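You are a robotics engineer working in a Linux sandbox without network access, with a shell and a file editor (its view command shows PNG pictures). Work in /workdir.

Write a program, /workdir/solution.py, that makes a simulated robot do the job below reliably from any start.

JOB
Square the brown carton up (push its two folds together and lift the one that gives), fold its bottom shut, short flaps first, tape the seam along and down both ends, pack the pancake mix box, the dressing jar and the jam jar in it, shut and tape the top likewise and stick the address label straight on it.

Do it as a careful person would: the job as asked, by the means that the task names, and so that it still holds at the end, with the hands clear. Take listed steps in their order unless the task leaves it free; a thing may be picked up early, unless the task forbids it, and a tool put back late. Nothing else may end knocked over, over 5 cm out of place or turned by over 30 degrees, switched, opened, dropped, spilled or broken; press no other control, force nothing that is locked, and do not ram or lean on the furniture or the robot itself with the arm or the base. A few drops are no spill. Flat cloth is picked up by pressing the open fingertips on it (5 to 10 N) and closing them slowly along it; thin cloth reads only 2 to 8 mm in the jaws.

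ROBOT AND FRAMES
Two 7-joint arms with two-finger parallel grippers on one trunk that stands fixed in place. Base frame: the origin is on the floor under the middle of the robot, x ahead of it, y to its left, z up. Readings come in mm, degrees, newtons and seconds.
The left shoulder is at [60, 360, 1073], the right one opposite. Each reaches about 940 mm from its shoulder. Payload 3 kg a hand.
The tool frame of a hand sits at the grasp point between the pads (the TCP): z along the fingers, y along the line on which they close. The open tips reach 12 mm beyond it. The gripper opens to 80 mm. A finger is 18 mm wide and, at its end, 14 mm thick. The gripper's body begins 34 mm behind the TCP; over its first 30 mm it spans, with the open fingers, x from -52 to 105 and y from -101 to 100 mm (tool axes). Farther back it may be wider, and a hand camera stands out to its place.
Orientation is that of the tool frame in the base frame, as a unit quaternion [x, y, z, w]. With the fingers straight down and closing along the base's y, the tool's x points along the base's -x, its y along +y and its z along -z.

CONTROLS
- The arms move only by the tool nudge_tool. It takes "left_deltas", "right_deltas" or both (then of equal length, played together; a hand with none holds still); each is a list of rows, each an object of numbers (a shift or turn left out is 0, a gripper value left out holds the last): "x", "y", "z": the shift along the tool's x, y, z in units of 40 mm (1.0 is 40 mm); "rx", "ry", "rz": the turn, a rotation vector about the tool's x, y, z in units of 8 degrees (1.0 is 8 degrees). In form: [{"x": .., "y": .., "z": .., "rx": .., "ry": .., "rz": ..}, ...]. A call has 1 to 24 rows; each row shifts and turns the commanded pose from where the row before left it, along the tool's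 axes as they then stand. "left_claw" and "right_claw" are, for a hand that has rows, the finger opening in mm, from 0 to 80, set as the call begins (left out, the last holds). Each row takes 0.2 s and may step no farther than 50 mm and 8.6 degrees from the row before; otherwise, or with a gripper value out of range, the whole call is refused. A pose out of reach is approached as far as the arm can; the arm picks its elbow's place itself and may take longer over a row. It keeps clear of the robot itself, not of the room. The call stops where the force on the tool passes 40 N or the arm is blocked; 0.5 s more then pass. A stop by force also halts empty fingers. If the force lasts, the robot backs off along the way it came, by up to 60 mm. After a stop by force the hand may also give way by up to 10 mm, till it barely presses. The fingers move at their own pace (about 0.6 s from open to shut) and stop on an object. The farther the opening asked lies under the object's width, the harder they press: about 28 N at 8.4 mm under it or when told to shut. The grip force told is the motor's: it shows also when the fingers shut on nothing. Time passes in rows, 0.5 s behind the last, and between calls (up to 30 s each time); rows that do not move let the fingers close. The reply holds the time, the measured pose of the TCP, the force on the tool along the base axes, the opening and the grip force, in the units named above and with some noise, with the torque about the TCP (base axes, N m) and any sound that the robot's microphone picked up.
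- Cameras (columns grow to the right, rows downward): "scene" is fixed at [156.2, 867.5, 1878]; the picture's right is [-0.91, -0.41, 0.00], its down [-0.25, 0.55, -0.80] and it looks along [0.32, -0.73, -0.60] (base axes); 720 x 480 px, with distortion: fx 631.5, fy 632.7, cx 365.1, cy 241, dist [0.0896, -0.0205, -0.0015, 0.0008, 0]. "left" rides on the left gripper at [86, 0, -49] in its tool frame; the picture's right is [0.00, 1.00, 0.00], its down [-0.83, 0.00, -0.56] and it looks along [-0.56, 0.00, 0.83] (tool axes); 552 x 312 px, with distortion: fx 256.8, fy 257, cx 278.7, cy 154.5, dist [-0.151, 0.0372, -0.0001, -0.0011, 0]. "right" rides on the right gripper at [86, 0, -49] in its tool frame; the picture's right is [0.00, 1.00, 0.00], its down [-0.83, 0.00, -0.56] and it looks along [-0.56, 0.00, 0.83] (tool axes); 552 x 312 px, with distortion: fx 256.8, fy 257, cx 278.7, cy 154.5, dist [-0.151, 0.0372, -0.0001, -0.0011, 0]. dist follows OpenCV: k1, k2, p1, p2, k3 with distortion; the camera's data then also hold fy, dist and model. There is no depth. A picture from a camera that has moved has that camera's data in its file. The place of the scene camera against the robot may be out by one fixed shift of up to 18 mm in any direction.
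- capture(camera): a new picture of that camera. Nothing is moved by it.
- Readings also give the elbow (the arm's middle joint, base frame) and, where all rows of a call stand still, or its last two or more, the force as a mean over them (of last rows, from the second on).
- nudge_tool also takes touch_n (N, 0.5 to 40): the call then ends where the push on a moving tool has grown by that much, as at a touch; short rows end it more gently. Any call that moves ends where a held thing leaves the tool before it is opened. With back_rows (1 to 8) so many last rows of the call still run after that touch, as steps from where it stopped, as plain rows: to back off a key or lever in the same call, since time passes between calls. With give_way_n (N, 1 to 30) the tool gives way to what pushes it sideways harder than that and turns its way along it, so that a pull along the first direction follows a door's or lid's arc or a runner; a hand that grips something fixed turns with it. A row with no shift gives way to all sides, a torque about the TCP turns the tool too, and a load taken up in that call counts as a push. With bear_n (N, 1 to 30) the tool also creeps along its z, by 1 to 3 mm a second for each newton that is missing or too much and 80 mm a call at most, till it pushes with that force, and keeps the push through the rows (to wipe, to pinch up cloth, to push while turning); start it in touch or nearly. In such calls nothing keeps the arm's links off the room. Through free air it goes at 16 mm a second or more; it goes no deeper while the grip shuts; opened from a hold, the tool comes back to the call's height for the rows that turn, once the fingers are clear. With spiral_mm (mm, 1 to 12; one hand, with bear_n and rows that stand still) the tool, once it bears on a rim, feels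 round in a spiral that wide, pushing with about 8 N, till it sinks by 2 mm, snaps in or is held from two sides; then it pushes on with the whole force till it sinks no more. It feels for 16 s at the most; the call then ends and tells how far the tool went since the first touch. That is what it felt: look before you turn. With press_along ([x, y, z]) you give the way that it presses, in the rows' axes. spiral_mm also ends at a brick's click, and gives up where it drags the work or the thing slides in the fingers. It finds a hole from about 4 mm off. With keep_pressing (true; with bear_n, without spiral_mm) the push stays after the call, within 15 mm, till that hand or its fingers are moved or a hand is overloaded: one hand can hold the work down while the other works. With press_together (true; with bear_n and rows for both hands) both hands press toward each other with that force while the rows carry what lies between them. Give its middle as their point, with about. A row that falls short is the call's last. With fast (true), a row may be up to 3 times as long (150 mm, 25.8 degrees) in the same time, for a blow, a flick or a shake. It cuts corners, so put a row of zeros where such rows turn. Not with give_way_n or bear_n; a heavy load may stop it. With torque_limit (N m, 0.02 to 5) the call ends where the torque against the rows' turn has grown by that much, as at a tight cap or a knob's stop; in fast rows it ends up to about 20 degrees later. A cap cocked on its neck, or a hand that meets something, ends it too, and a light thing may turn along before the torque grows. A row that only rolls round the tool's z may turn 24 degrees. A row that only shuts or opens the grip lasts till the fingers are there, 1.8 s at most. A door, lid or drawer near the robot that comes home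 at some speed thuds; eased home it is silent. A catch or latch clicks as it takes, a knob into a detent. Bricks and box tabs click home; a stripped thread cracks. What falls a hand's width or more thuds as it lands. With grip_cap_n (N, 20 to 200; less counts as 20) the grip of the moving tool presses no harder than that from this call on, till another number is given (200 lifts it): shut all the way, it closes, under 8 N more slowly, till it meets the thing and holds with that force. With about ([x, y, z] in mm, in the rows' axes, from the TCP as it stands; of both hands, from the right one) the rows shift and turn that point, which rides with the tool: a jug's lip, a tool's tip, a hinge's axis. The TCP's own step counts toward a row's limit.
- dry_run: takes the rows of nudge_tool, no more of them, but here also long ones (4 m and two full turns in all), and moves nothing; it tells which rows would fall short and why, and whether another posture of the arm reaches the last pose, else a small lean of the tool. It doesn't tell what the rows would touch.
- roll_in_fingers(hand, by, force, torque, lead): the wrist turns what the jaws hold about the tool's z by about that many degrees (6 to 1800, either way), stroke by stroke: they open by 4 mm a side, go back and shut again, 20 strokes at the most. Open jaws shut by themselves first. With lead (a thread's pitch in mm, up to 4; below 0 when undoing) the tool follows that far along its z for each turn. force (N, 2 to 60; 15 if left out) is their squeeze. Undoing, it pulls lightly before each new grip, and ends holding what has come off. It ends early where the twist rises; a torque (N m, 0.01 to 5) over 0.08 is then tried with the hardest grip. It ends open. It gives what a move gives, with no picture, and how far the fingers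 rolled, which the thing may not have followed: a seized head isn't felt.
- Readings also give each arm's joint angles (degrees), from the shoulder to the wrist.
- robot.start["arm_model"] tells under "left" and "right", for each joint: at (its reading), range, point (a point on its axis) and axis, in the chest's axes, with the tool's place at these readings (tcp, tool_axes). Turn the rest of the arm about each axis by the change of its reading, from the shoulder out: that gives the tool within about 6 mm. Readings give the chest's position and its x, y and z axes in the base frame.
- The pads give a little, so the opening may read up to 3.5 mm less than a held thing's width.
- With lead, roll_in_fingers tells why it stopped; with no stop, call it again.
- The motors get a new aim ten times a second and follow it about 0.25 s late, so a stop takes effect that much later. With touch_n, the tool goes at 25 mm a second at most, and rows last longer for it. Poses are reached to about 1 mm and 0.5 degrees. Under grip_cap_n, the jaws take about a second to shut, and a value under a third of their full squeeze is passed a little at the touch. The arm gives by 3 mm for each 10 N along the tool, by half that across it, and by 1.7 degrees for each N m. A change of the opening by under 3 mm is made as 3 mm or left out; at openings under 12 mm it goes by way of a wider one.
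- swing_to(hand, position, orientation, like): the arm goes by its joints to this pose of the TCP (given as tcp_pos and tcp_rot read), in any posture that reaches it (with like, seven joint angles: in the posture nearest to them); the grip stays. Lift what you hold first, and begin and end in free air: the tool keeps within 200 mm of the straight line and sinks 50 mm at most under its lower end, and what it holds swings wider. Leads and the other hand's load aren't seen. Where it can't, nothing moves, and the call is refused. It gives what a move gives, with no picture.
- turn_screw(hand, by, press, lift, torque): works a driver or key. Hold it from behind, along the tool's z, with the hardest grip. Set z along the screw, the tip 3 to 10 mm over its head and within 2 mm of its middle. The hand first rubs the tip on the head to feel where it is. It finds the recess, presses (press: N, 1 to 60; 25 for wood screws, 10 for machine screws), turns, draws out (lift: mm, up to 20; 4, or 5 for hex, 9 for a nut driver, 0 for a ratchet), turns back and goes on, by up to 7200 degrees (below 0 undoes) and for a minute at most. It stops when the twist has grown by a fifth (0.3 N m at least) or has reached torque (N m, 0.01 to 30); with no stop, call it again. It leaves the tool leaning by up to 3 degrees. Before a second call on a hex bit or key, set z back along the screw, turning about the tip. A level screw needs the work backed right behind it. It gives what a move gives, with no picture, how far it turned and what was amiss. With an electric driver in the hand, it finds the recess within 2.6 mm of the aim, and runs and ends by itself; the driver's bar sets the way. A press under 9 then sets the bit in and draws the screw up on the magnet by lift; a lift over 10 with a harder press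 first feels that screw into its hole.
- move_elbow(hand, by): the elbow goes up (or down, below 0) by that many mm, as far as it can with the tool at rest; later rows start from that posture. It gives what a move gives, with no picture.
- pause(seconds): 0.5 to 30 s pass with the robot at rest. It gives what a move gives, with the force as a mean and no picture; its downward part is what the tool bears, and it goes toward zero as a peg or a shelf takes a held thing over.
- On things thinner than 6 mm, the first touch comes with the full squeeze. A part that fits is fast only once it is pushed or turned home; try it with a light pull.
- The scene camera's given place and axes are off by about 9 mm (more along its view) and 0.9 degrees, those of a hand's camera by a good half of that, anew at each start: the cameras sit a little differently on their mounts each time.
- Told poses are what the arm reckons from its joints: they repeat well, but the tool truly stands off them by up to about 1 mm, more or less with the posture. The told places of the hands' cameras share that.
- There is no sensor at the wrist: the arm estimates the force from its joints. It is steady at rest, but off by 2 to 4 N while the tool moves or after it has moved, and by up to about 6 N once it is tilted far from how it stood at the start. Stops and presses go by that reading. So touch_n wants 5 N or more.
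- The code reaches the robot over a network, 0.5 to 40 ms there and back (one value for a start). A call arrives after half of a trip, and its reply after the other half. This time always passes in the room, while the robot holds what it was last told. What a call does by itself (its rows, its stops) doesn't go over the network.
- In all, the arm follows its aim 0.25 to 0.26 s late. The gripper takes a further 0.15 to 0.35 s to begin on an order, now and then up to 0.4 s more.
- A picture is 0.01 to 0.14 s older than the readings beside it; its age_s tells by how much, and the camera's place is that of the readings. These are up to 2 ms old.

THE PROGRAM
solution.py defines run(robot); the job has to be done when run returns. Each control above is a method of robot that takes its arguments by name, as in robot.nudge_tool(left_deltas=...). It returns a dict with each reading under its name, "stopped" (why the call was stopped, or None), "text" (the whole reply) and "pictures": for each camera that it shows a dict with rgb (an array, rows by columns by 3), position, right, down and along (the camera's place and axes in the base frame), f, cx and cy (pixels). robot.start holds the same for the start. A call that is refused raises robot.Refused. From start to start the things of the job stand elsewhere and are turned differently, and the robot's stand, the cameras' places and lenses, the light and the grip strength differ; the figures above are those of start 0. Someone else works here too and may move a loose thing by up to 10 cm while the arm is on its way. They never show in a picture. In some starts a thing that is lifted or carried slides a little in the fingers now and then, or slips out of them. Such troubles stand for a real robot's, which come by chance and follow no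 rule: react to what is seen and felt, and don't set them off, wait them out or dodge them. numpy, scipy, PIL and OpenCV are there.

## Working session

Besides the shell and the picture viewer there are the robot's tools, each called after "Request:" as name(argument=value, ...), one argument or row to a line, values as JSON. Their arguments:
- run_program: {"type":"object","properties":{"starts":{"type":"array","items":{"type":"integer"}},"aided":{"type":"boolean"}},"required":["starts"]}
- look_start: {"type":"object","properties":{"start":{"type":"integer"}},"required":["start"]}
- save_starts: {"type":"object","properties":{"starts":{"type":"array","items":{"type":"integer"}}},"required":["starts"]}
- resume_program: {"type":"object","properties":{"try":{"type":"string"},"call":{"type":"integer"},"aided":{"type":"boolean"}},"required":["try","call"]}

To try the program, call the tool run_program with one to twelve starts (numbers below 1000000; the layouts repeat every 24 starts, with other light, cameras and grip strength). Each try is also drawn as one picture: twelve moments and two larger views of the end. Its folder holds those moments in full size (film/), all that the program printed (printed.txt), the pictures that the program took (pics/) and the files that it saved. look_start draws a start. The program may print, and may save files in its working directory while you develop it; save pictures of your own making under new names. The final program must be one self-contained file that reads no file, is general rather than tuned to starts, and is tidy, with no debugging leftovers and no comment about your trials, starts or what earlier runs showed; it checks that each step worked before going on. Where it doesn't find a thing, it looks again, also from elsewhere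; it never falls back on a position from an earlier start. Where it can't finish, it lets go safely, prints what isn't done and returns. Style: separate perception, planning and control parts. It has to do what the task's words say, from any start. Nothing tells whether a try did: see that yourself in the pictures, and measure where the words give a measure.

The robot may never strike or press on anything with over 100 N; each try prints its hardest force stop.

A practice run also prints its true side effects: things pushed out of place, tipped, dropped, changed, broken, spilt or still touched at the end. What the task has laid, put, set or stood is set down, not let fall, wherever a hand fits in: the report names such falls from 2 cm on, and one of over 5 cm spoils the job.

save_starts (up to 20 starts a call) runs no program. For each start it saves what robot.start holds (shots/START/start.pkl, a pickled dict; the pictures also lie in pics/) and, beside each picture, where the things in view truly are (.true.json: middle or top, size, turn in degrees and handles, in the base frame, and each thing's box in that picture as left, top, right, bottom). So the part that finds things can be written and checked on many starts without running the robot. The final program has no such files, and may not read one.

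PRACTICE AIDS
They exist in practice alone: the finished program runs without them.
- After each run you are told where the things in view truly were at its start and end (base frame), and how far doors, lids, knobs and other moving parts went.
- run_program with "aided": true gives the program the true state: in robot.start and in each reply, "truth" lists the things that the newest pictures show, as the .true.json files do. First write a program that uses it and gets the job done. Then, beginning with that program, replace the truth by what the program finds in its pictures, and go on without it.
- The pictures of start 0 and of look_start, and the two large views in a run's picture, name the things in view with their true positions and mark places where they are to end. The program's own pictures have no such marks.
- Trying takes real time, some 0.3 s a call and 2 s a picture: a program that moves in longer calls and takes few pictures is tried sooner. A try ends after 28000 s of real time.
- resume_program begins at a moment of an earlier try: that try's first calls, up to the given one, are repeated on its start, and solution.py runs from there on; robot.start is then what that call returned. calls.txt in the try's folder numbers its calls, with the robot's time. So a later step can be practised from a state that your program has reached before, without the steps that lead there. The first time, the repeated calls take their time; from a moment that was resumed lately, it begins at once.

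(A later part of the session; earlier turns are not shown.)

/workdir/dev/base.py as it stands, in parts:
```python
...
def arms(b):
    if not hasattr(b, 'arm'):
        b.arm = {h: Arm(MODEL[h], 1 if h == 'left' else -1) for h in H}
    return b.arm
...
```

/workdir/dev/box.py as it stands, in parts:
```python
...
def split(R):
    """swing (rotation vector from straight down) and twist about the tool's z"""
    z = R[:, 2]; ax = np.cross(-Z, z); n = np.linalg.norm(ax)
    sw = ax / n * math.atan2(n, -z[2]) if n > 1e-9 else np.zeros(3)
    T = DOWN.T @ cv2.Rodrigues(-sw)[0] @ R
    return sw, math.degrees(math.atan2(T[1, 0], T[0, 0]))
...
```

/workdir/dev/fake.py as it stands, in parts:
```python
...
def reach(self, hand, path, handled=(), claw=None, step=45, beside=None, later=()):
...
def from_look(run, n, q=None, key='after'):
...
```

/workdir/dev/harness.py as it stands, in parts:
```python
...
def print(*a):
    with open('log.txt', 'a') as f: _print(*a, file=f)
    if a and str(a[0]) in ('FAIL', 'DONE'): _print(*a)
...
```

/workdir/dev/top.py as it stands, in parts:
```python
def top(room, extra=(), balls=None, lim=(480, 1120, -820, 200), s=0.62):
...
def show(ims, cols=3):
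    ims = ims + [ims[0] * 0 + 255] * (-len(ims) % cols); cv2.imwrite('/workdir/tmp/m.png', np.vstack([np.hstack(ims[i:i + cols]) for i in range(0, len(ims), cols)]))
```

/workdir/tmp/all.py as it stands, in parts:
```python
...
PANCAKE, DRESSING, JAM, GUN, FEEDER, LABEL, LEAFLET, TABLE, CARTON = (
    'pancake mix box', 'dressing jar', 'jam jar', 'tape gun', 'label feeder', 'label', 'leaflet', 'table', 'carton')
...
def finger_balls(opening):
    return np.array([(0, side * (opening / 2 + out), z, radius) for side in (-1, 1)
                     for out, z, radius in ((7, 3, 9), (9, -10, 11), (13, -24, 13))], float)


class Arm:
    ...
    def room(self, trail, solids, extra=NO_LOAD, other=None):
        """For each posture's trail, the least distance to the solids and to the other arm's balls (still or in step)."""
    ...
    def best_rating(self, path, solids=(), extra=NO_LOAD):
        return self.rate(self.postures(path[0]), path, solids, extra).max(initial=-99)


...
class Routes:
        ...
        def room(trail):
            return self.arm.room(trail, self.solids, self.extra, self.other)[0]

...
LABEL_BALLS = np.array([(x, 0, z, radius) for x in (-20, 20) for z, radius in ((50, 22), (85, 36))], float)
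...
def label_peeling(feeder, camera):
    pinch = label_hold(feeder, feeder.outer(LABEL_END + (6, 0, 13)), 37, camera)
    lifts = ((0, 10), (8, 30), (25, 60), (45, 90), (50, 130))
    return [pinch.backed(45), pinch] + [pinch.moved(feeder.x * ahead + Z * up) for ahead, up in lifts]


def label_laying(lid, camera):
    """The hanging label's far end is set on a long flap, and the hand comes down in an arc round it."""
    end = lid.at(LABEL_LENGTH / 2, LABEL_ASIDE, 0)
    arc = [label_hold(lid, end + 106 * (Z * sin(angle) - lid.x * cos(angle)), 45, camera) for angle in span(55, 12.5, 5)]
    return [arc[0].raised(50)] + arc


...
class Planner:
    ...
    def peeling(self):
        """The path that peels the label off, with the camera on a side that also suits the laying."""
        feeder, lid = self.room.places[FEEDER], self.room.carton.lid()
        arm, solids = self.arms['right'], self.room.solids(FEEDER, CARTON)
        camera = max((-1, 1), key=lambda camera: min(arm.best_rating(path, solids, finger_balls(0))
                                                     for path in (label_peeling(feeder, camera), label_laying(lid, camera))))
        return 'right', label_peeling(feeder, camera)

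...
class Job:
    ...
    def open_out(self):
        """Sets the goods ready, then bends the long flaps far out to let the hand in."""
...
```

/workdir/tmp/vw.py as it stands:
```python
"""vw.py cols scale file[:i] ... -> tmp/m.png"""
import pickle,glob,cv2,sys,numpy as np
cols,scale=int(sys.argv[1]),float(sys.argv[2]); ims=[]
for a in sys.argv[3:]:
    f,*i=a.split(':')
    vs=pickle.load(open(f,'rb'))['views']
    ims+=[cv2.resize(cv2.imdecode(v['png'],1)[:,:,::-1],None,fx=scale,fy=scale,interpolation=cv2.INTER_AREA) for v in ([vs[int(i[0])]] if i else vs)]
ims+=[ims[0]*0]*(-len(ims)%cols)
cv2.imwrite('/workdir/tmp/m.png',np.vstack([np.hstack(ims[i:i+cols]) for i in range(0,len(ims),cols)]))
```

```bash
cd /workdir; cat src/30_arms.py
```

```text
# =============================================================================================
# Planning: the arms
# =============================================================================================

TIP_CAMERA_SIDE, TIP_FAR_SIDE = vec(9, 0, 12), vec(-9, 0, 12)      # edges of the fingertips, tool frame
HAND_BALLS = np.array(                                             # x, y, z, radius in the tool frame
    [(0, y, -56, 24) for y in range(-80, 81, 20)]
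    + [(0, -78, -84, 24), (0, -45, -85, 30), (0, 0, -85, 32), (0, 45, -85, 30), (0, 80, -86, 24), (-38, 0, -58, 19), (-38, 0, -72, 19),
       (88, 0, -62, 25), (52, 0, -75, 15), (0, 0, -125, 46), (0, -55, -122, 32), (0, 55, -122, 32),
       (0, 0, -170, 48), (0, 0, -210, 54)], float)
STRAIGHT_ELBOW = 30            # the fourth joint's reading when the arm is stretched
ENOUGH_MARGIN = 22             # degrees from the joints' limits beyond which nothing is gained
ENOUGH_ROOM = 25               # mm from obstacles beyond which nothing is gained
STRIDE = 35, 9                 # mm and degrees between the poses at which a path is checked


def finger_balls(opening):
    return np.array([(0, side * (opening / 2 + out), z, radius) for side in (-1, 1)
                     for out, z, radius in ((7, 3, 9), (9, -10, 11), (13, -24, 13))], float)


class Arm:
    """The kinematics of one arm, worked out for many postures at once."""

    def __init__(self, model, chest):
        self.zero = np.array(model['at'], float)
        self.limits = np.array(model['range'], float)
        self.limits[3, 0] = STRAIGHT_ELBOW
        self.points = chest.outer(model['point'])
        self.axes = np.array([unit(chest.R @ axis) for axis in model['axis']])
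        self.tool = chest @ Pose(model['tcp'], np.array(model['tool_axes'], float).T)
        self.cross = np.array([np.cross(np.eye(3), axis) for axis in self.axes])
        self.shoulder = self.points[0]

    def chain(self, q):
        """The tool's places and orientations, and the joints' points and axes."""
        angles = np.radians(q - self.zero)[:, :, None, None]
        spins = np.eye(3) + np.sin(angles) * self.cross + (1 - np.cos(angles)) * (self.cross @ self.cross)
        R, t = np.broadcast_to(np.eye(3), (len(q), 3, 3)), np.zeros((len(q), 3))
        points, directions = np.empty((len(q), 7, 3)), np.empty((len(q), 7, 3))
        for i in range(7):
            points[:, i], directions[:, i] = R @ self.points[i] + t, R @ self.axes[i]
            R = R @ spins[:, i]
            t = points[:, i] - R @ self.points[i]
        return R @ self.tool.p + t, R @ self.tool.R, points, directions

    def nearer(self, q, pose):
        """The least joint motion toward a pose, and how far off the tool was (mm)."""
        p, R, points, directions = self.chain(q)
        Q = pose.R @ R.transpose(0, 2, 1)
        spin = np.stack([Q[:, 2, 1] - Q[:, 1, 2], Q[:, 0, 2] - Q[:, 2, 0], Q[:, 1, 0] - Q[:, 0, 1]], 1) / 2
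        size = np.linalg.norm(spin, axis=1) + 1e-12
        spin *= (np.arctan2(size, (np.trace(Q, axis1=1, axis2=2) - 1) / 2) / size)[:, None]
        error = np.hstack([(pose.p - p) / 300, spin])
        J = np.concatenate([np.cross(directions, p[:, None] - points) / 300, directions], 2)
        step = np.degrees(J @ np.linalg.solve(J.transpose(0, 2, 1) @ J + 4e-4 * np.eye(6), error[:, :, None]))[:, :, 0]
        step *= np.minimum(1, 25 / (np.abs(step).max(axis=1, keepdims=True) + 1e-9))
        return q + step, 300 * np.linalg.norm(error, axis=1)

    def postures(self, pose, count=90):
        """Different postures that reach a pose."""
        q = np.random.RandomState(0).uniform(self.limits[:, 0] * 0.85, self.limits[:, 1] * 0.85, (count, 7))
        q[:, 1], q[:, 3] = np.abs(q[:, 1]) * 0.8, 100
        for _ in range(32):
            q, off = self.nearer(q, pose)
            q = np.clip(q, self.limits[:, 0] + 4, self.limits[:, 1] - 4)
        kept = []
        for posture in q[off < 1]:
            if all(np.abs(posture - other).max() > 8 for other in kept):
                kept.append(posture)
        return np.array(kept).reshape(-1, 7)

    def follow(self, q, path, first=0):
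        """The postures along a path (steps, postures, joints) and each one's least margin to the limits, from a first step on."""
        trail, lost = [q], np.zeros(len(q), bool)
        for pose in subdivide([path], *STRIDE)[0]:
            for _ in range(3):
                q, off = self.nearer(q, pose)
            lost |= (off > 3) | (np.abs(q - trail[-1]).max(axis=1) > 35)
            trail.append(q)
            if lost.all():
                break
        trail = np.array(trail)
        return trail, np.where(lost, -99, self.margin(trail[first:]).min(axis=0, initial=180))

    def margin(self, q):
        return np.minimum(q - self.limits[:, 0], self.limits[:, 1] - q).min(axis=-1)

    def balls(self, q, extra=NO_LOAD):
        """The middles and radii of balls that cover forearm, wrist, hand and what rides on the tool."""
        p, R, points, directions = self.chain(q)
        riding = np.vstack([HAND_BALLS, extra])
        elbow, wrist, across = points[:, 3], points[:, 5], directions[:, 5]
        links = [(wrist, 58), (wrist + 70 * across, 52), (wrist + (elbow - wrist) * 0.25 + 60 * across, 48),
                 ((elbow + wrist) / 2, 62), (wrist + (elbow - wrist) * 0.75, 66), (elbow, 80)]
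        middles = np.concatenate([np.stack([middle for middle, _ in links], 1),
                                  p[:, None] + riding[:, :3] @ R.transpose(0, 2, 1)], 1)
        return middles, np.concatenate([[radius for _, radius in links], riding[:, 3]])

    def sweep(self, q, path):
        """The arm's balls at each pose of a path that it follows from one posture."""
        trail = self.follow(q, path)[0][:, 0]
        return self.balls(trail[np.minimum(np.arange(len(path)), len(trail) - 1)])

    def room(self, trail, solids, extra=NO_LOAD, other=None):
        """For each posture's trail, the least distance to the solids and to the other arm's balls (still or in step)."""
        middles, radii = self.balls(trail.reshape(-1, 7), extra)
        own = len(radii) - len(extra)
        least = np.minimum(clearance(middles, [solid for solid in solids if not solid.support], radii),
                           clearance(middles[:, :own], [solid for solid in solids if solid.support], radii[:own]))
        least, middles = least.reshape(trail.shape[:2]), middles.reshape(*trail.shape[:2], -1, 3)
        for k, radius in enumerate(other[1] if other else ()):
            apart = np.linalg.norm(middles - other[0][:, None, None, k], axis=-1) - radii - radius
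            least = np.minimum(least, apart.min(axis=-1))
        return least.min(axis=0)

    def rate(self, q, path, solids, extra=NO_LOAD, other=None):
        """How well each posture follows a path; at 0 it meets a limit or an obstacle."""
        if not len(q):
            return np.zeros(0)
        trail, margin = self.follow(q, path)
        score = np.minimum(margin, ENOUGH_MARGIN)
        able = margin > 0
        if able.any():
            room = self.room(trail[:, able], solids, extra, other)
            score[able] = np.minimum(score[able], 3 + room) + np.minimum(room, ENOUGH_ROOM) / 10 + score[able] / 10
        return score

    def best_rating(self, path, solids=(), extra=NO_LOAD):
        return self.rate(self.postures(path[0]), path, solids, extra).max(initial=-99)


def tilt_and_twist(R):
    """An orientation as a tilt from straight down (rotation vector) and a twist about the fingers."""
    axis = np.cross(-Z, R[:, 2])
    size = np.linalg.norm(axis)
    tilt = axis / size * math.atan2(size, -R[2, 2]) if size > 1e-9 else np.zeros(3)
    return tilt, bearing((DOWN.T @ from_rotvec(-tilt) @ R)[:, 0])


def crossings(start, end):
    """Ways from one pose to another that keep the fingers as low as they can, twisting either way round."""
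    (tilt0, twist0), (tilt1, twist1) = tilt_and_twist(start.R), tilt_and_twist(end.R)
    short = wrap(twist1 - twist0)
    for twist in (short, short - math.copysign(360, short)):
        if abs(twist) < 320:
            count = max(3, math.ceil(abs(twist) / 30))
            yield [Pose(start.p + (end.p - start.p) * share,
                        from_rotvec(tilt0 + (tilt1 - tilt0) * share) @ DOWN @ turn(Z, twist0 + twist * share))
                   for share in np.linspace(0, 1, count + 1)]


class Routes:
    """Finds ways through free air for one arm, from where it stands."""

    HEIGHTS = (0, 960, 1040, 1120, 1200)
    GOOD = 18

    def __init__(self, arm, q, start, solids, extra, other):
        self.arm, self.q, self.start = arm, q, start
        self.solids, self.extra, self.other = solids, extra, other

    def toward(self, goal, rate):
        """Yields (poses before a swing, the swing's posture or None, poses after), the best first.

        rate tells how good the postures are in which the arm may arrive."""
        found, tried = [], set()
        for height in self.HEIGHTS:
            lifted, hover = (pose.at_height(max(height, pose.p[2])) for pose in (self.start, goal))
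            if (lifted.p[2], hover.p[2]) in tried:
                continue
            tried.add((lifted.p[2], hover.p[2]))
            for crossing in self.direct(lifted, hover):
                way = crossing + [goal]
                rating, q = self.travel(self.q, [self.start] + way)
                if rating[0] > 0:
                    rating = min(rating[0], rate(q)[0])
                    if rating >= self.GOOD:
                        yield [], None, way
                    else:
                        found.append((rating, ([], None, way)))
            if 1000 < height < 1200:
                found += self.swings(lifted, hover, goal, rate)
        found.sort(key=lambda entry: -entry[0])
        yield from (route for rating, route in found[:8] if rating > 0)

    def direct(self, lifted, hover):
        """Straight crossings, then ones that bend toward the robot, to the arm's own side or away from the robot."""
        outward = unit(level((lifted.p + hover.p) / 2 - self.arm.shoulder))
        aside = np.cross(Z, outward) * np.sign(self.arm.shoulder[1])
        for bend in (0 * Z, -110 * outward, 160 * aside, 70 * outward, 160 * aside - 110 * outward):
            for crossing in crossings(lifted, hover):
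                shares = np.linspace(0, 1, len(crossing))
                yield [pose.moved(bend * sin(180 * share)) for pose, share in zip(crossing, shares)]

    def travel(self, q, way):
        """Rates a way through free air.  Where it starts or ends near something, it may stay that near."""
        trail, margin = self.arm.follow(q, way, 1)
        if (margin <= 0).all():
            return margin, trail[-1]
        return np.minimum(np.minimum(margin + 8, 30), self.clearness(trail)), trail[-1]

    def clearness(self, trail):
        room, *ends = (self.arm.room(part, self.solids, self.extra, self.other) for part in (trail, trail[:1], trail[-1:]))
        return np.where(room >= np.maximum(np.minimum(*ends), -8) - 1, 30, room - 6)

    def escape(self):
        """The end of a short straight move that frees an arm from a tight spot; or None."""
        def room(trail):
            return self.arm.room(trail, self.solids, self.extra, self.other)[0]

        def freedom(trail):
            return min(room(trail[-1:]), 3 * self.arm.margin(trail[-1])[0], 60)
        now, goals = self.q[None], []
        for way in itertools.product((-1, 0, 1), (-1, 0, 1), (0, 1)):
            goal = self.start.moved(25 * vec(*way))
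            trail, margin = self.arm.follow(self.q, between(self.start, goal, 4), 4)
            if margin[0] > 0 and room(trail) > min(room(now), 8) - 1 and freedom(trail) > freedom(now) + 4:
                goals.append((freedom(trail), goal))
        return max(goals, key=lambda entry: entry[0])[1] if goals else None

    def swings(self, lifted, hover, goal, rate):
        rating, q = self.travel(self.q, [self.start, lifted])
        postures = self.arm.postures(hover)
        if rating[0] <= 0 or not len(postures):
            return []
        ratings, arrived = self.travel(postures, [hover, goal])
        ratings = np.minimum(ratings, rate(arrived))
        trail = q + (postures - q) * np.linspace(0, 1, 25)[:, None, None]
        ratings = np.minimum(ratings, self.clearness(trail) - 8) - np.abs(postures - q).max(axis=1) / 60
        return [(rating, ([lifted], posture, [hover, goal])) for rating, posture in zip(ratings, postures)]
```

```bash
cd /workdir; python3 tmp/vw.py 3 1 runs/085_start38/look020.pkl runs/085_start38/look021.pkl runs/085_start38/look046.pkl runs/085_start32/$(ls runs/085_start32 | grep look | sed -n 20p) ; grep -h -E " (seat|start) \[" runs/085_start{26,32,29,24,41,33,27}/log.txt | cut -c1-150; sed -n 20,34p runs/085_start38/log.txt | cut -c1-170
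```

```text
   19 t446 seat [ 1.1 -0.3 18.8] [ 0.3 -0.7  1.8] 22.1 (array([-41.7,  18.3,   0.8]), 0, 93)
   20 t466 start [ 3.4 -2.4 18.8] [-4.4 -1.2 -4.6] 22.1 (array([-42. ,  17.4,   1.2]), 91, 164)
   27 t622 seat [ 1.8  0.3 16.8] [-0.6  1.3 -1.5] 22.1 (array([-41.7,  17.7,  -0.2]), 0, 92)
   28 t639 start [ 1.9  0.1 16.6] [-2.7 -0.1 -5.2] 22.1 (array([-39.6,  17.6,  13.8]), 108, 104)
   31 t679 seat [1.2 0.5 1.1] [ 0.2 -0.1 -0.6] 22.1 (array([-42. ,  17.1,   0.2]), 0, 91)
   32 t698 start [-1.8  0.7 20.5] [-3.9  0.  -5.7] 22.1 (array([-39.8,  17.5,  13.8]), 108, 104)
   35 t738 seat [ 2.4 -0.7  2.7] [-2.2 -1.5 -1.6] 22.1 (array([-39.7,  17.3,   0.7]), 0, 92)
   36 t758 start [ 0.8 -1.4 21.1] [-4.4 -1.4 -5. ] 22.1 (array([-41.4,  16.9,   1.4]), 92, 162)
   72 t1521 seat [-2.4 -5.1 19.5] [-2.2 -1.1 -0.4] 22.1 (array([-42.2,  17.1,   0.6]), 0, 91)
   73 t1536 start [-1.2 -5.  19.3] [-4.7 -1.  -6.9] 22.1 (array([-42.8,  17.3,   1.1]), 91, 166)
   17 t419 seat [ 3.1 -3.6 16.9] [-0.1 -0.4  0. ] 21.9 (array([-41.8,  17.5,   0.1]), 0, 89)
   18 t437 start [ 3.9 -2.6 15.9] [ 1.  -1.  -2.7] 21.9 (array([-41.7,  17.7,   0.4]), 90, 178)
   54 t1172 seat [-1.5 -2.3 19.4] [ 0.5 -1.   2.4] 21.9 (array([-42.1,  18. ,   0.9]), 0, 89)
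   55 t1187 start [-0.9 -6.2 18.6] [-0.3 -0.8 -1.8] 21.9 (array([-42.5,  17.2,   0.9]), 90, 177)
   19 t432 seat [ 0.9 -2.4 18.6] [-0.3 -1.6  1.5] 21.8 (array([-43.4,  17.2,   0.6]), 0, 33)
   20 t450 start [ 3.1 -4.5 18.1] [-1.4 -0.8 -1.5] 21.8 (array([-42.3,  17.3,   0.8]), 90, 174)
   27 t602 seat [-1.5 -2.3 16.9] [-0.7 -1.9  1.7] 21.8 (array([-44.2,  17.9,   0.7]), 0, 33)
   28 t618 start [-1.2 -2.3 16.8] [-2.   0.8 -0.6] 21.8 (array([-42.6,  17.2,   1.7]), 90, 177)
   64 t1400 seat [-2.  -3.2 18.5] [ 0.5 -2.2  1.5] 21.8 (array([-43.8,  18.4,   0.1]), 0, 32)
   65 t1415 start [ 0.6 -7.4 18.5] [-1.9  0.7 -1.9] 21.8 (array([-43.2,  18.2,  -0.4]), 90, 178)
   22 t475 seat [ 2.9 -1.8 22.3] [-3.1  0.1  0.8] 22.0 (array([-44.9,  17.5,  -0.4]), 0, 106)
   23 t492 start [ 4.3 -3.6 23.7] [-2.2  1.1 -2.6] 22.0 (array([-43.7,  17.2,   1.1]), 90, 175)
   60 t1248 seat [-1.5 -2.9 21.2] [-0.4 -1.1  1.6] 22.0 (array([-43.6,  18.1,   0.7]), 0, 91)
   61 t1267 start [-1.1 -6.7 21. ] [-1.5  0.  -0.8] 22.0 (array([-43.2,  17.4,   1.2]), 90, 176)
   21 t465 seat [ 3.5 -4.  22.1] [-2.3 -2.3 -0.1] 22.0 (array([-42.8,  16.9,   0.2]), 0, 88)
   22 t501 start [ 2.4 -2.9 21.6] [-7.3  0.7 -1.3] 22.0 (array([-43.3,  16.8,   0.3]), 90, 174)
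   60 t1266 seat [-1.4 -5.4 21. ] [-2.8 -3.1  1.9] 22.0 (array([-42.6,  17. ,  -0.2]), 0, 88)
   61 t1281 start [-0.9 -7.2 20.2] [-5.9  0.2 -1.3] 22.0 (array([-42.7,  17.2,  -1.1]), 90, -178)
   20 t461 seat [ 2.8 -0.3 18.8] [ 0.1 -0.2  2. ] 22.0 (array([-42.5,  17.6,   0.1]), 0, 88)
   21 t479 start [ 1.8 -0.8 16.4] [-0.6  0.5 -5.1] 22.0 (array([-43. ,  17.8,   0.3]), 90, -178)
   59 t1251 seat [-1.8  0.3 19.4] [ 0.4 -1.2  3. ] 22.0 (array([-43.1,  17.4,   1. ]), 0, 90)
   60 t1266 start [-1.6 -6.1 17.7] [ 1.2  0.5 -4.4] 22.0 (array([-42.8,  17.3,   1.4]), 90, 177)
   19 t436 seat [ 2.3 -2.2 14.3] [-1.6  0.   2.3] 21.8 (array([-41.5,  17.6,   0.9]), 0, 104)
   20 t453 start [ 2.9 -0.9 15.6] [ 0.4 -1.2 -3.5] 21.8 (array([-40.4,  17.1,   5.5]), 95, 133)
   25 t526 seat [-0.8  0.7  4.3] [-0.5 -1.2  1.2] 21.8 (array([-42.1,  17.9,  -0.4]), 0, 103)
   26 t544 start [ 0.1  0.  24.9] [ 1.2 -0.7 -1.9] 21.8 (array([-41.8,  16.8,   0.4]), 90, -176)
   13 t273   cart 218/320 cart 186/352 [ 637.6 -213.8] -0.3 [-1 -1  1  2] 87.1 err[-3.7  1.3 -0.4] true 0 -0 0 0 skew 86.5  
   14 t296   cart 210/326 [ 651.4 -216.4] -0.2 [ 1  1 -1  0] 87.1 err[-0.6 -0.9 -0.4] true -1 -0 0 0 skew 86.6  
   15 t332   cart 255/361 [ 652.  -213.9] -0.5 [ 0 56 -1  0] 86.9 err[-1.3  0.2 -0.4] true -1 55 -0 0 skew 87.5  
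   16 t366   cart 241/300 [ 652.6 -212.3] -0.9 [ 0 56  0 54] 87.6 err[-0.9  1.3 -0.4] true 0 55 -0 54 skew 87.5  
   17 t436   cart 104/104 [ 650.5 -205.5] -1.2 [90 90 90 90] 87.8 err[-2.5  0.4 -0.1] true 90 90 90 90 skew 87.7  
   18 t441 r   tape 84/86 [ 793.8 -468.4] 87   
   19 t450 r   tape 69/74 [ 793.6 -469.5] 87 err(-0.4 -0.5 0.2)  
   20 t456 seat [ 4.1  1.1 20. ] [1.3 0.1 1.3] 22.1 (array([-44.5,  17.6,   0.8]), 0, 87)
  NOTE sunk (np.float64(67.7), np.float64(109.4), array([-11.4, -15.2]))
   21 t490 start [ 4.9 -0.8 19.4] [ 0.8  1.1 -6.5] 22.1 (array([-42.2,  17.5,  13.8]), 106, 104)
   22 t513 r   tape 81/86 [ 793.3 -467. ] 87   
   23 t523 r   tape 70/76 [ 793.3 -468.4] 87 err(-0.7 -0.4 0.1)  
   24 t530 seat [3.7 1.3 5.4] [ 2.  -0.8  0.7] 22.1 (array([-43.5,  16.6,   0.4]), 0, 87)
  NOTE sunk (np.float64(52.2), np.float64(108.3), array([-12.1, -14.9]))
   25 t552 start [ 4.   2.3 26.8] [ 1.1  0.7 -5.2] 22.1 (array([-41.2,  17.2,  14.3]), 108, 102)
```

View /workdir/tmp/m.png

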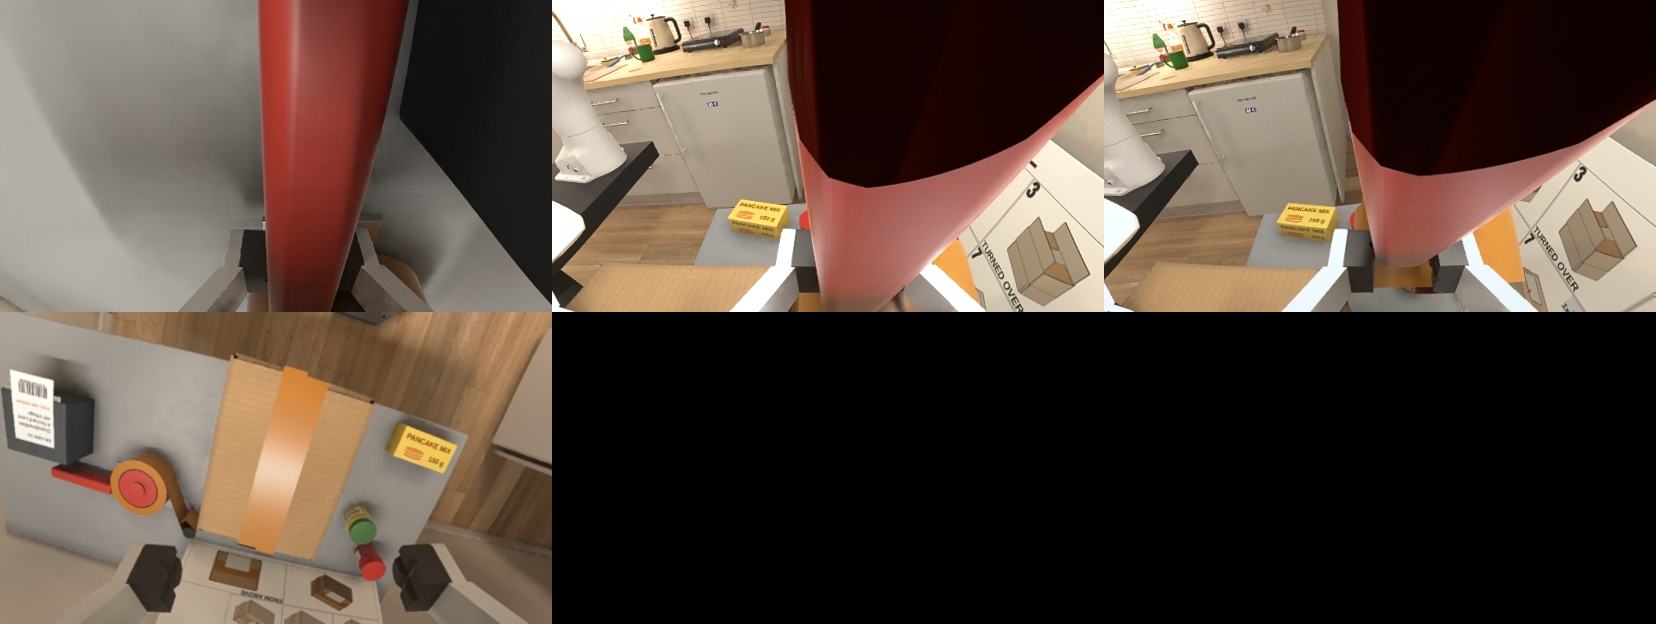

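```bash
cd /workdir; sed -n '/== 6/,$p' runs/085_start27/log.txt | cut -c1-200; sed -n '/== 11/,$p' runs/085_start33/log.txt | cut -c1-170 | head -16; grep -n "" runs/085_start38/calls.txt | sed -n '176,196p' | cut -c1-200
```

```text
== 6 open_out 799 call 306
   35 t809 r   jam  17/17 [812.4 -57.5] 0 err(1.4 0.5 0.0)  
   36 t825 l   jam  19/22 [810.2 -55.2] 0 err(-0.8 2.8 0.0)  
   37 t829 state [   6.   79.   42.   53.  -44.   34. -189.] [-55. -30.  28. 141.  15.  67. -36.]
  TROUBLE the jam jar is not in the fingers [('take', 2073)]
   38 t846 r   jam  25/25 [720.3 -86.1] 0 err(2.3 -0.1 0.0) BY 97 
   39 t855 r   jam  17/17 [719.1 -87.3] 0 err(1.1 -1.3 0.0)  
   40 t874 r   panc 34/36 [607.9  49. ] 61 err(1.9 -0.0 0.0)  
   41 t882 state [-26. -46.  40. 146.  28.  74.  -4.] [ 26. -38. -43. 140. -26.  71.  -1.]
  TROUBLE the right hand finds no way there [('open_out', 2399), ('shift', 2157), ('carry', 2126), ('approach', 2035), ('reach', 1886)]
   42 t889 r   panc 33/36 [607.4  49.2] 61 err(1.4 0.2 0.0)  
   43 t896 state [-26. -46.  40. 146.  28.  74.  -4.] [ 28. -38. -44. 140. -26.  72.  -1.]
  TROUBLE the right hand finds no way there [('open_out', 2399), ('shift', 2157), ('carry', 2126), ('approach', 2035), ('reach', 1886)]
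   44 t904 r   panc 34/36 [607.6  49.6] 61 err(1.6 0.6 0.0)  
   45 t912 state [-26. -45.  40. 146.  28.  74.  -4.] [ 23. -36. -40. 140. -24.  70.  -3.]
  TROUBLE the right hand finds no way there [('open_out', 2399), ('shift', 2157), ('carry', 2126), ('approach', 2035), ('reach', 1886)]
FAIL the right hand finds no way there
 t914 L [ 399.9  228.9 1099.2] F[-0.3  0.5 -0.8] w37.9 R [ 429.9 -519.7 1099.3] F[ 0.7 -0.7 -1.8] w75.6
== 11 label 1423 call 538
   66 t1430   cart 119/143 [ 652.5 -203.2] -1.6 [90 90 90 90] 92.2 err[ 1.4  0.8 -0.2] true 90 90 90 90 skew 87.7  
   67 t1434 r MISS  [ 714.9 -613.4] 0 err(1.9 1.6 -0.1)  
   68 t1436 r   labe 42/42 [ 714.6 -614.4] 0 err(1.6 0.6 0.1)  
   69 t1442 r MISS  [ 714.6 -614.4] 0 err(1.6 0.6 0.1)  
   70 t1447 r MISS  [ 714.6 -614.4] 0 err(1.6 0.6 0.1)  
   71 t1450 r   labe 42/42 [ 714.3 -614.6] 0 err(1.3 0.4 0.1)  
   72 t1456 r MISS  [ 714.3 -614.6] 0 err(1.3 0.4 0.1)  
   73 t1518 state [ 38. -36. -15. 147. -10.  68.  29.] [-129.   24.  124.  127.  140.  -16.  -69.]
  TROUBLE the right hand finds no way there [('label', 2587), ('lay_label', 2559), ('reach', 1886)]
   74 t1533   cart 105/142 [ 653.  -203.5] -1.5 [90 90 90 90] 92.2 err[ 2.   0.5 -0.2] true 90 90 90 90 skew 87.7  
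   75 t1541 r MISS  labe 9/42 [ 714.3 -614.6] 0 err(1.3 0.4 0.1)  
   76 t1543 r MISS  labe 2/42 [ 714.3 -614.6] 0 err(1.3 0.4 0.1)  
   77 t1547 r MISS  labe 17/42 [ 714.3 -614.6] 0 err(1.3 0.4 0.1)  
   78 t1549 r MISS  labe 15/42 [ 714.3 -614.6] 0 err(1.3 0.4 0.1)  
   79 t1552 r MISS  labe 2/42 [ 714.3 -614.6] 0 err(1.3 0.4 0.1)  
176:176 378.1 s nudge_tool
177:177 378.9 s nudge_tool
178:178 380.6 s nudge_tool
179:179 382.0 s nudge_tool
180:180 383.4 s nudge_tool
181:181 384.6 s nudge_tool
182:182 385.7 s nudge_tool
183:183 387.3 s nudge_tool
184:184 388.4 s nudge_tool
185:185 390.0 s dry_run
186:186 393.5 s nudge_tool
187:187 395.9 s nudge_tool
188:188 397.4 s nudge_tool
189:189 401.1 s nudge_tool
190:190 402.6 s nudge_tool
191:191 403.7 s nudge_tool
192:192 408.4 s nudge_tool
193:193 410.0 s nudge_tool
194:194 410.0 s dry_run
195:195 413.4 s nudge_tool
196:196 414.9 s nudge_tool
```

```bash
cd /workdir; cat > tmp/t27.py <<'E'
import sys; sys.argv.append('-v')
exec(open('/workdir/dev/fake.py').read().split("if __name__")[0])
exec(open('/workdir/dev/top.py').read())
r, job = from_look('085_start27', 40)
print(r.q, r.w)
try: job.open_out(); print('ok', r.moves)
except Trouble as e: print('T', e)
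ims=[top(job.room)]
r, job = from_look('085_start33', 73)
print(r.q, r.w, job.body.aim['right'].p)
feeder, lid = job.room.places[FEEDER], job.room.carton.lid()
arm, solids = job.mover.arms['right'], job.room.solids(FEEDER, CARTON)
for camera in (-1,1): print(camera, [arm.best_rating(p, solids, finger_balls(0)) for p in (label_peeling(feeder, camera), label_laying(lid, camera))])
_, peel = job.planner.peeling()
path = label_laying(lid, np.sign(peel[0].x @ feeder.y)); job.mover.loads['right'] = LABEL_BALLS
try: job.mover.reach('right', path, (CARTON,), step=15); print('ok')
except Trouble as e: print('T', e)
ims.append(top(job.room)); show(ims, 2)
E
OMP_NUM_THREADS=1 python3 tmp/t27.py 2>&1 | cut -c1-200 | awk 'NR<14 || /^T|^ok|no way|^-?1 |^\{/' | head -50; python3 tmp/vw.py 3 0.8 runs/085_start33/look0{67,69,70,72,68,71}.pkl; cp tmp/m.png tmp/m2.png
```

```text
{'left': array([[-26., -46.,  40., 146.,  28.,  74.,  -4.]]), 'right': array([[ 62.,  24., -28., 100.,  12.,  65.,  -8.]])} {'left': 37.9, 'right': 79.7}
  no way right [ 430. -520. 1100.] -> [608.  49. 867.] other gap 99.84535717307173
   q [   9.   83.   80.   52.  -79.  115. -180.] arm 100 margin 9 j2 at 3/14 ['dressing jar 11 step 3 ball 14', 'jam jar 3 step 3 ball 34']
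   q [  13.   71.   57.   54.  -56.  105. -184.] arm 92 margin 8 j7 at 12/14 ['dressing jar 11 step 3 ball 14', 'jam jar 3 step 3 ball 34']
   q [  18.   66.   43.   55.  -44.  100. -187.] arm 83 margin 5 j7 at 12/14 ['dressing jar 11 step 3 ball 14', 'jam jar 3 step 3 ball 34']
   q [  13.   71.   57.   54.  -56.  105. -184.] arm 92 margin 24 j4 at 1/2 []
   q [  18.   66.   43.   55.  -44.  100. -187.] arm 83 margin 22 j7 at 1/2 []
   q [  26.   61.   26.   56.  -30.   95. -191.] arm 72 margin 18 j7 at 0/2 []
  from [[ 27. -38. -43. 140. -26.  71.  -1.]]
   q [ 27. -38. -43. 140. -26.  71.  -1.] arm 36 margin -40 j7 at 29/40 ['pancake mix box -17 step 39 ball 32', 'dressing jar 11 step 29 ball 14', 'jam jar 3 step 29 ball 34']
   q [ 27. -38. -43. 140. -26.  71.  -1.] arm 24 margin -19 j7 at 45/47 ['pancake mix box -17 step 46 ball 32', 'dressing jar 11 step 36 ball 14', 'jam jar 3 step 36 ball 34']
   q [ 27. -38. -43. 140. -26.  71.  -1.] arm 46 margin -44 j7 at 28/39 ['pancake mix box -17 step 38 ball 32', 'dressing jar 11 step 28 ball 14', 'jam jar 3 step 28 ball 34']
   q [ 27. -38. -43. 140. -26.  71.  -1.] arm 20 margin -24 j7 at 45/47 ['pancake mix box -17 step 46 ball 32', 'dressing jar 11 step 36 ball 14', 'jam jar 3 step 36 ball 34']
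T the right hand finds no way there
{'left': array([[ 38., -36., -15., 147., -10.,  68.,  29.]]), 'right': array([[-129.,   24.,  124.,  127.,  140.,  -16.,  -69.]])} {'left': 40.0, 'right': 0.3} [ 562. -489. 1119.]
-1 [np.float64(26.493979496909052), np.float64(26.7)]
1 [np.float64(26.7), np.float64(26.7)]
ok
```

```bash
cd /workdir; cat src/25_eyes.py
```

```text
# =============================================================================================
# Perception: the things
# =============================================================================================

def jar_look(colour):
    return Outline.circle(62.8 * Z, 24.2, colour), JAR_HEIGHT * Z, colour, 0


def gun_outline():
    """The ring of the roll, the top of the handle and the end of the roller."""
    hub = vec(36.6, 10.7, 54.1)
    core = Outline.circle(hub, 38.1, ORANGE)
    handle = Outline.lines([(-34, -7.5, 43.5), (-151.4, -7.5, 43.5), (-151.4, -26.8, 43.5), (-34, -26.8, 43.5)], RED, 7)
    return Outline.join([Outline(core.points, core.along, -core.inward, core.colours), Outline.circle(hub, 53.6, ORANGE), handle,
                         Outline.circle(vec(141.6, -50.9, 54.2), 12, DARK, 10)])


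LABEL_OUTLINE = Outline.rectangle((-58, 58), (-38.2, 38.2), 0.8, WHITE)
LABEL_MIDDLE = LABEL_END + X * LABEL_LENGTH / 2
LOOKS = {               # each thing's outline, a point on it with its colour, and how far it may be turned on the table
    PANCAKE: (Outline.rectangle((-52.8, 52.8), (-27, 27), 40.7, YELLOW), PANCAKE_SIZE[2] * Z, YELLOW, 90),
    DRESSING: jar_look(GREEN),
    JAM: jar_look(RED),
    GUN: (gun_outline(), GUN_HUB, RED, 180),
    FEEDER: (LABEL_OUTLINE.placed(Pose(LABEL_MIDDLE)), LABEL_MIDDLE, WHITE, 75),
    LABEL: (LABEL_OUTLINE, 0 * Z, WHITE, 90),
    LEAFLET: (Outline.lines([(-5, 210, 190), (-69.6, 210, 5), (-69.6, -210, 5), (-5, -210, 190)], CREAM, 20, vec(-0.94, 0, 0.33)),
              vec(-30, 0, 90), ANY, 20),
    TABLE: (Outline.rectangle((-TABLE_DEPTH / 2, TABLE_DEPTH / 2), (-TABLE_WIDTH / 2, TABLE_WIDTH / 2), 0, GREY, 45), 0 * Z, ANY, 0),
}


TAPE_OUTLINE = Outline.join([Outline.lines([(-side * LENGTH / 2, -side * TAPE_WIDTH / 2, 0.3), (side * LENGTH / 2, -side * TAPE_WIDTH / 2, 0.3)], ORANGE)
                             for side in (-1, 1)])
RESTING_FLAPS = ((0, 0, 0, 0), (0, 55, 0, 55), (0, 88, 52, 88), SPRUNG, (-68, 0, -68, 0))
FLAP_FACE = np.array([(x, face * CARD / 2, z) for x in range(-60, 61, 20) for z in (12, 29, 46, 63) for face in (-1, 1)])


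@functools.lru_cache()
def plate_outline(wall, flap):
    """Both faces of a wall, or of a flap without its hinge."""
    half, height = (WIDTH / 2, SHORT_HINGE) if wall % 2 else (LENGTH / 2, LONG_HINGE)
    corners = ([(2 - half, 0), (2 - half, FLAP), (half - 2, FLAP), (half - 2, 0)] if flap
               else [(-half, -height), (-half, height), (half, height), (half, -height), (-half, -height)])
    return Outline.join([Outline.lines([(x, face * CARD / 2, z) for x, z in corners], BROWN, 12, Y) for face in (-1, 1)])


def carton_outline(carton):
    """The walls and the upper flaps, and the lower ones too while it lies.  Of taped flaps the tape shows best."""
    ends = [end for end in (1, -1) if not (carton.taped if end > 0 else carton.stands())]
    return Outline.join([plate_outline(k, False).placed(carton.wall(k)) for k in range(4)]
                        + [plate_outline(k, True).placed(carton.flap(k, end=end)) for k in range(4) for end in ends]
                        + [TAPE_OUTLINE.placed(carton.lid())] * carton.taped)


def variants(carton):
    """Other ways in which the carton's creases may have come to rest."""
    if carton.lies() and carton.skew > 10:
        return [carton.sheared(skew) for skew in range(2, 135, 11)]
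    return [carton.changed(upper=upper) for upper in RESTING_FLAPS if carton.stands() and carton.upper != SHUT]


def grid(reach_x, reach_y, step):
    return np.array([(x, y, 0) for x in np.arange(-(reach_x // step), reach_x // step + 1) * step
                     for y in np.arange(-(reach_y // step), reach_y // step + 1) * step], float)


class Eyes:
    """Keeps the room up to date from the pictures of the hands' cameras."""

    def __init__(self, room):
        self.room = room
        self.mounts = dict.fromkeys(HANDS, Pose((0, 0, 0)))

    def view(self, picture):
        table = self.room.places.get(TABLE, BEFORE_ROBOT)
        return View(picture, self.mounts[picture['hand']], table.outer(grid(TABLE_DEPTH / 2 - 10, TABLE_WIDTH / 2 - 10, 12)))

    def outline(self, name, thing):
        return carton_outline(thing) if name == CARTON else LOOKS[name][0].placed(thing)

    def shown(self, name, thing, view):
        """Which points of a thing's outline a view should show.  The red and green edges are round and show only as contours."""
        outline = self.outline(name, thing)
        solids = self.room.solids(name, TABLE) + (thing.solids() if name == CARTON else [])
        contour = (outline.inward * (outline.points - view.camera.p)).sum(axis=1) < 15
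        return view.shows(outline.points, solids) & (contour | ~np.isin(outline.colours, (RED, GREEN)))

    def spots(self, name, views, colour, height, step):
        """The points over the table, and not on other things, at which some view shows a thing's colour."""
        points = self.room.places[TABLE].outer(grid(TABLE_DEPTH / 2, TABLE_WIDTH / 2, step)) * (1, 1, 0) + height * Z
        alike = [Solid(solid.pose, 2 * solid.half + 30)
                 for solid in self.room.solids(name, CARTON, *(other for other in LOOKS if LOOKS[other][2] != colour))]

        def coloured(view):
            behind = points + (points - view.camera.p) * (height - BEFORE_ROBOT.p[2]) / (view.camera.p[2] - height)
            return view.share(colour, view.project(points)) * view.shows(behind, alike)
        points = points[np.max([coloured(view) for view in views], axis=0) > 0.5]
        return points[clearance(points[:, None] - 20 * Z, self.room.solids(name, TABLE, CARTON)) > 0]

    def seek(self, name, views, guess, reach=2000, step=8):
        """Looks for a thing within reach of a guessed place.  Returns its place, or None."""
        outline, anchor, colour, freedom = LOOKS[name]
        about = guess.outer(anchor)
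        shifts = grid(reach, reach, step) if colour == ANY else self.spots(name, views, colour, about[2], step) - about
        shifts = shifts[np.linalg.norm(shifts, axis=1) <= reach]
        if not len(shifts):
            return None
        turns = span(-freedom, freedom, math.degrees(1.4 * step / np.linalg.norm(outline.points - anchor, axis=1).max())) if freedom else [0]
        place = shifted(guess, search([(view, outline.placed(guess), 1) for view in views], about, shifts, turns, step), about)
        shown, cameras = [self.shown(name, place, view) for view in views], [view.camera for view in views]
        change, agreeing = adjust(lambda change: (outline.placed(shifted(place, change)), cameras), (9, 9, 5 if freedom else 0.01), views, shown)
        self.report(name, shifted(place, change), views, shown, agreeing)
        return shifted(place, change) if agreeing.sum() >= max(9, (0.25 if len(views) > 1 else 0.45) * np.sum(shown)) else None

    def report(self, *_):
        pass

    @staticmethod
    def seek_table(views, step=12):
        """The place at which the table would cover most of the grey that the views show, and least else; or None."""
        choices, points = [], grid(600, 816, step).reshape(1 + 1200 // step, -1, 3)
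        near = np.linalg.norm(points, axis=-1) < 280
        for yaw in span(-60, 60, 3):
            frame = Pose.upright(BEFORE_ROBOT.p, yaw)
            pixels = [view.project(frame.outer(points)) for view in views]
            grey, seen = (sum(view.share(colour, uv) for view, uv in zip(views, pixels)) for colour in (GREY, ANY))
            covered = near * cv2.blur((grey - 0.3 * seen) / np.maximum(seen, 1), (TABLE_WIDTH // step, TABLE_DEPTH // step),
                                      borderType=cv2.BORDER_CONSTANT)
            choices.append((covered.max(), frame @ Pose(points.reshape(-1, 3)[covered.argmax()])))
        share, place = max(choices, key=lambda choice: choice[0])
        return place if share > 0.05 else None

    def survey(self, pictures):
        """Finds what it can of the table and the things on it.  Returns whether that is all of them."""
        room, table = self.room, self.seek_table([self.view(picture) for picture in pictures])
        if table is None:
            return False
        room.places.clear()
        room.places[TABLE] = table
        views = [self.view(picture) for picture in pictures]
        for name in (LEAFLET, FEEDER, GUN, *GOODS):
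            place = (self.seek(name, views, table @ Pose((TABLE_DEPTH / 2 - 70, TABLE_WIDTH / 4, 0)), 130, 16) if name == LEAFLET
                     else self.seek(name, views, table))
            if place:
                room.places[name] = place
        room.carton, share = self.seek_flat(views, Carton.lying(table, 2), 60)
        return len(room.places) == len(SHAPES) and share > 0.25

    def seek_flat(self, views, guess, freedom):
        """Looks for the flat carton all over the table."""
        about = guess.floor().at(0, -WIDTH / 2, 2 * CARD)
        shifts = self.spots(CARTON, views, BROWN, about[2], 20) - about
        if not len(shifts):
            return guess, 0
        rim = Outline.rectangle((-ON_FLAPS, ON_FLAPS), (-LENGTH / 2 - WIDTH, LENGTH / 2), 2 * CARD, BROWN, 25).placed(guess.floor())
        change = search([(view, rim, 1) for view in views], about, shifts, span(-freedom, freedom, 6), 20)
        return self.fit_carton(guess.changed(pose=shifted(guess.pose, change, about)), views)

    def calibrate(self, pictures):
        """Finds how the right camera truly sits on its mount, so that all things agree in all pictures."""
        views, room = [self.view(picture) for picture in pictures], self.room
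        things, mount = {**room.places, CARTON: room.carton}, self.mounts['right']

        def changed(changes):
            moved = {name: thing.changed(pose=shifted(thing.pose, change)) if name == CARTON else shifted(thing, change)
                     for (name, thing), change in zip(things.items(), changes[6:].reshape(-1, 3))}
            return moved, mount @ Pose(changes[:3], from_rotvec(np.radians(changes[3:6])))

        def model(changes):
            moved, mount = changed(changes)
            return Outline.join([self.outline(*item) for item in moved.items()]), [view.told @ mount for view in views]
        shown = [np.concatenate([self.shown(name, thing, view) for name, thing in things.items()]) for view in views]
        spreads = [5] * 3 + [0.6] * 3 + [value for name in things for value in (9, 9, 0.01 if name in (DRESSING, JAM) else 3)]
        changes, agreeing = adjust(model, spreads, views, shown, (12, 10, 8, 6, 4, 3, 2, 2))
        moved, self.mounts['right'] = changed(changes)
        self.report('all', model(changes)[0], views, shown, agreeing)
        room.carton = moved.pop(CARTON)
        room.places.update(moved)

    def locate(self, name, picture, reach=170):
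        place = self.seek(name, [self.view(picture)], self.room.places[name], reach, 6)
        if place:
            self.room.places[name] = place
        return place is not None

    def seek_label(self, picture):
        return self.seek(LABEL, [self.view(picture)], self.room.carton.lid() @ Pose((0, LABEL_ASIDE, 0)), 80, 6)

    @staticmethod
    def gun_seat(picture):
        """How far along the fingers the top of the held gun lies, at the grip and at the roller.

        Its handle passes right under the camera, and looks the narrower the farther off it is."""
        view = View(dict(picture, hiding=NO_LOAD), Pose((0, 0, 0)), np.zeros((0, 3)))
        edges = np.tanh(np.linalg.norm(cv2.Sobel(view.rgb, cv2.CV_32F, 1, 0, ksize=1), axis=2) / 0.3)
        shares = np.linspace(0, 1, 40)
        sights = Z + np.outer(1.08 * shares - 0.56, Y)
        choices, widths = np.array(list(itertools.product(span(0.06, 0.7, 0.003), span(0.03, 0.3, 0.002)))), 0
        for side in (-1, 1):
            uv = view.project(sights + side * (choices @ [1 - shares, shares])[..., None] * X, Pose((0, 0, 0)))
            scores = cv2.remap(edges, uv.astype(np.float32), None, cv2.INTER_LINEAR) * (0.3 + view.share(RED, uv - (4 * side, 0)))
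            widths += choices[scores.sum(axis=1).argmax()]
        first, last = CAMERA.outer(sights[[0, -1]] * (HANDLE_WIDTH - 1) / widths[:, None])
        return first[2] + (last[2] - first[2]) * (vec(0, GUN_GRIP[0] - GUN_ROLLER[0]) - first[0]) / (last[0] - first[0])

    def glance(self, view):
        """Notes where things have gone that a view should show and does not."""
        for name, place in self.room.places.items():
            shown = self.shown(name, place, view)
            if name not in (TABLE, LEAFLET) and shown.mean() > 0.4 and not self.room.carton.holds(place):
                outline = self.outline(name, place).part(shown)
                if view.evidence(*vars(outline).values(), 6).mean() < 0.35:
                    found = self.seek(name, [view], place, 130)
                    if found and found.distance_to(place) > 12:
                        self.room.places[name] = found

    def fit_carton(self, carton, views):
        """The carton near a guess that suits the views best, and the share of its edges that they bear out."""
        flaps, skew = carton.stands() and carton.upper != SHUT, carton.skew > 10 and SHUT not in (carton.upper, carton.lower)
        cameras = [view.camera for view in views]

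        def changed(changes):
            moved = carton.changed(pose=shifted(carton.pose, changes), upper=carton.upper + changes[3:7] * flaps)
            return moved.sheared(carton.skew + changes[7] * skew)
        shown = [self.shown(CARTON, carton, view) for view in views]
        changes, agreeing = adjust(lambda changes: (carton_outline(changed(changes)), cameras), (9, 9, 4, 6, 6, 6, 6, 5), views, shown)
        self.report(CARTON, changed(changes), views, shown, agreeing)
        return changed(changes), agreeing.sum() / max(40, np.sum(shown))

    def suits(self, carton, views):
        """How well the views bear out those edges of a carton that they should show."""
        outlines = [carton_outline(carton).part(self.shown(CARTON, carton, view)) for view in views]
        return sum((view.evidence(*vars(outline).values(), 2) - 0.25) @ view.weights(outline.points) for view, outline in zip(views, outlines))

    def seek_carton(self, carton, views, reach, step):
        outlines = [carton_outline(carton).part(self.shown(CARTON, carton, view)) for view in views]
        sights = [(view, outline, view.weights(outline.points)) for view, outline in zip(views, outlines)]
        change = search(sights, carton.pose.p, grid(reach, reach, step), span(-reach / 5, reach / 5, step / 2.5), step)
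        return carton.changed(pose=shifted(carton.pose, change))

    def seek_flaps(self, carton, views):
        """The carton with the angles of the flaps that suit the views best."""
        walls, angles = ((LEFT, RIGHT), range(0, 61, 4)) if carton.upper == SHUT else ((LEFT, RIGHT, FAR, NEAR), range(-81, 91, 3))
        for wall in walls if carton.stands() and not carton.taped else ():
            def score(guess):
                face = guess.flap(wall).outer(FLAP_FACE)
                return (self.suits(guess, views) - sum(view.unevenness(face[view.shows(face, guess.solids())]) for view in views) / 2
                        - abs(guess.upper[wall] - self.room.carton.upper[wall]) / 15)
            carton = max((carton.with_flap(wall, angle) for angle in (carton.upper[wall], *angles)), key=score)
        return carton

    def seek_among(self, guesses, views):
        """The carton that the best of some guesses leads to, and the share of its edges that the views bear out."""
        guess = max((self.seek_carton(guess, views, 110, 10) for guess in guesses), key=lambda guess: self.suits(guess, views))
        return self.fit_carton(self.seek_carton(self.seek_flaps(guess, views), views, 10, 5), views)

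    def inspect(self, pictures, others=()):
        """Finds the carton near where it is expected.  One picture is enough only if it shows it just as expected."""
        carton, views = self.room.carton, [self.view(picture) for picture in pictures]
        found, share = self.seek_flat(views, carton, 30) if carton.skew < 10 else self.seek_among([carton], views)
        others = [*others, *variants(carton)] if share < 0.62 and len(views) > 1 else others
        if others:
            found, share = max((found, share), self.seek_among(others, views), key=lambda fit: self.suits(fit[0], views))
        usual = share > 0.62 and found.pose.distance_to(carton.pose) < 15 and np.abs(np.subtract(found.upper, carton.upper)).max() < 15
        if share < 0.44 or len(views) == 1 and not usual:
            return False
        self.room.carton = found
        self.glance(views[-1])
        return True
```

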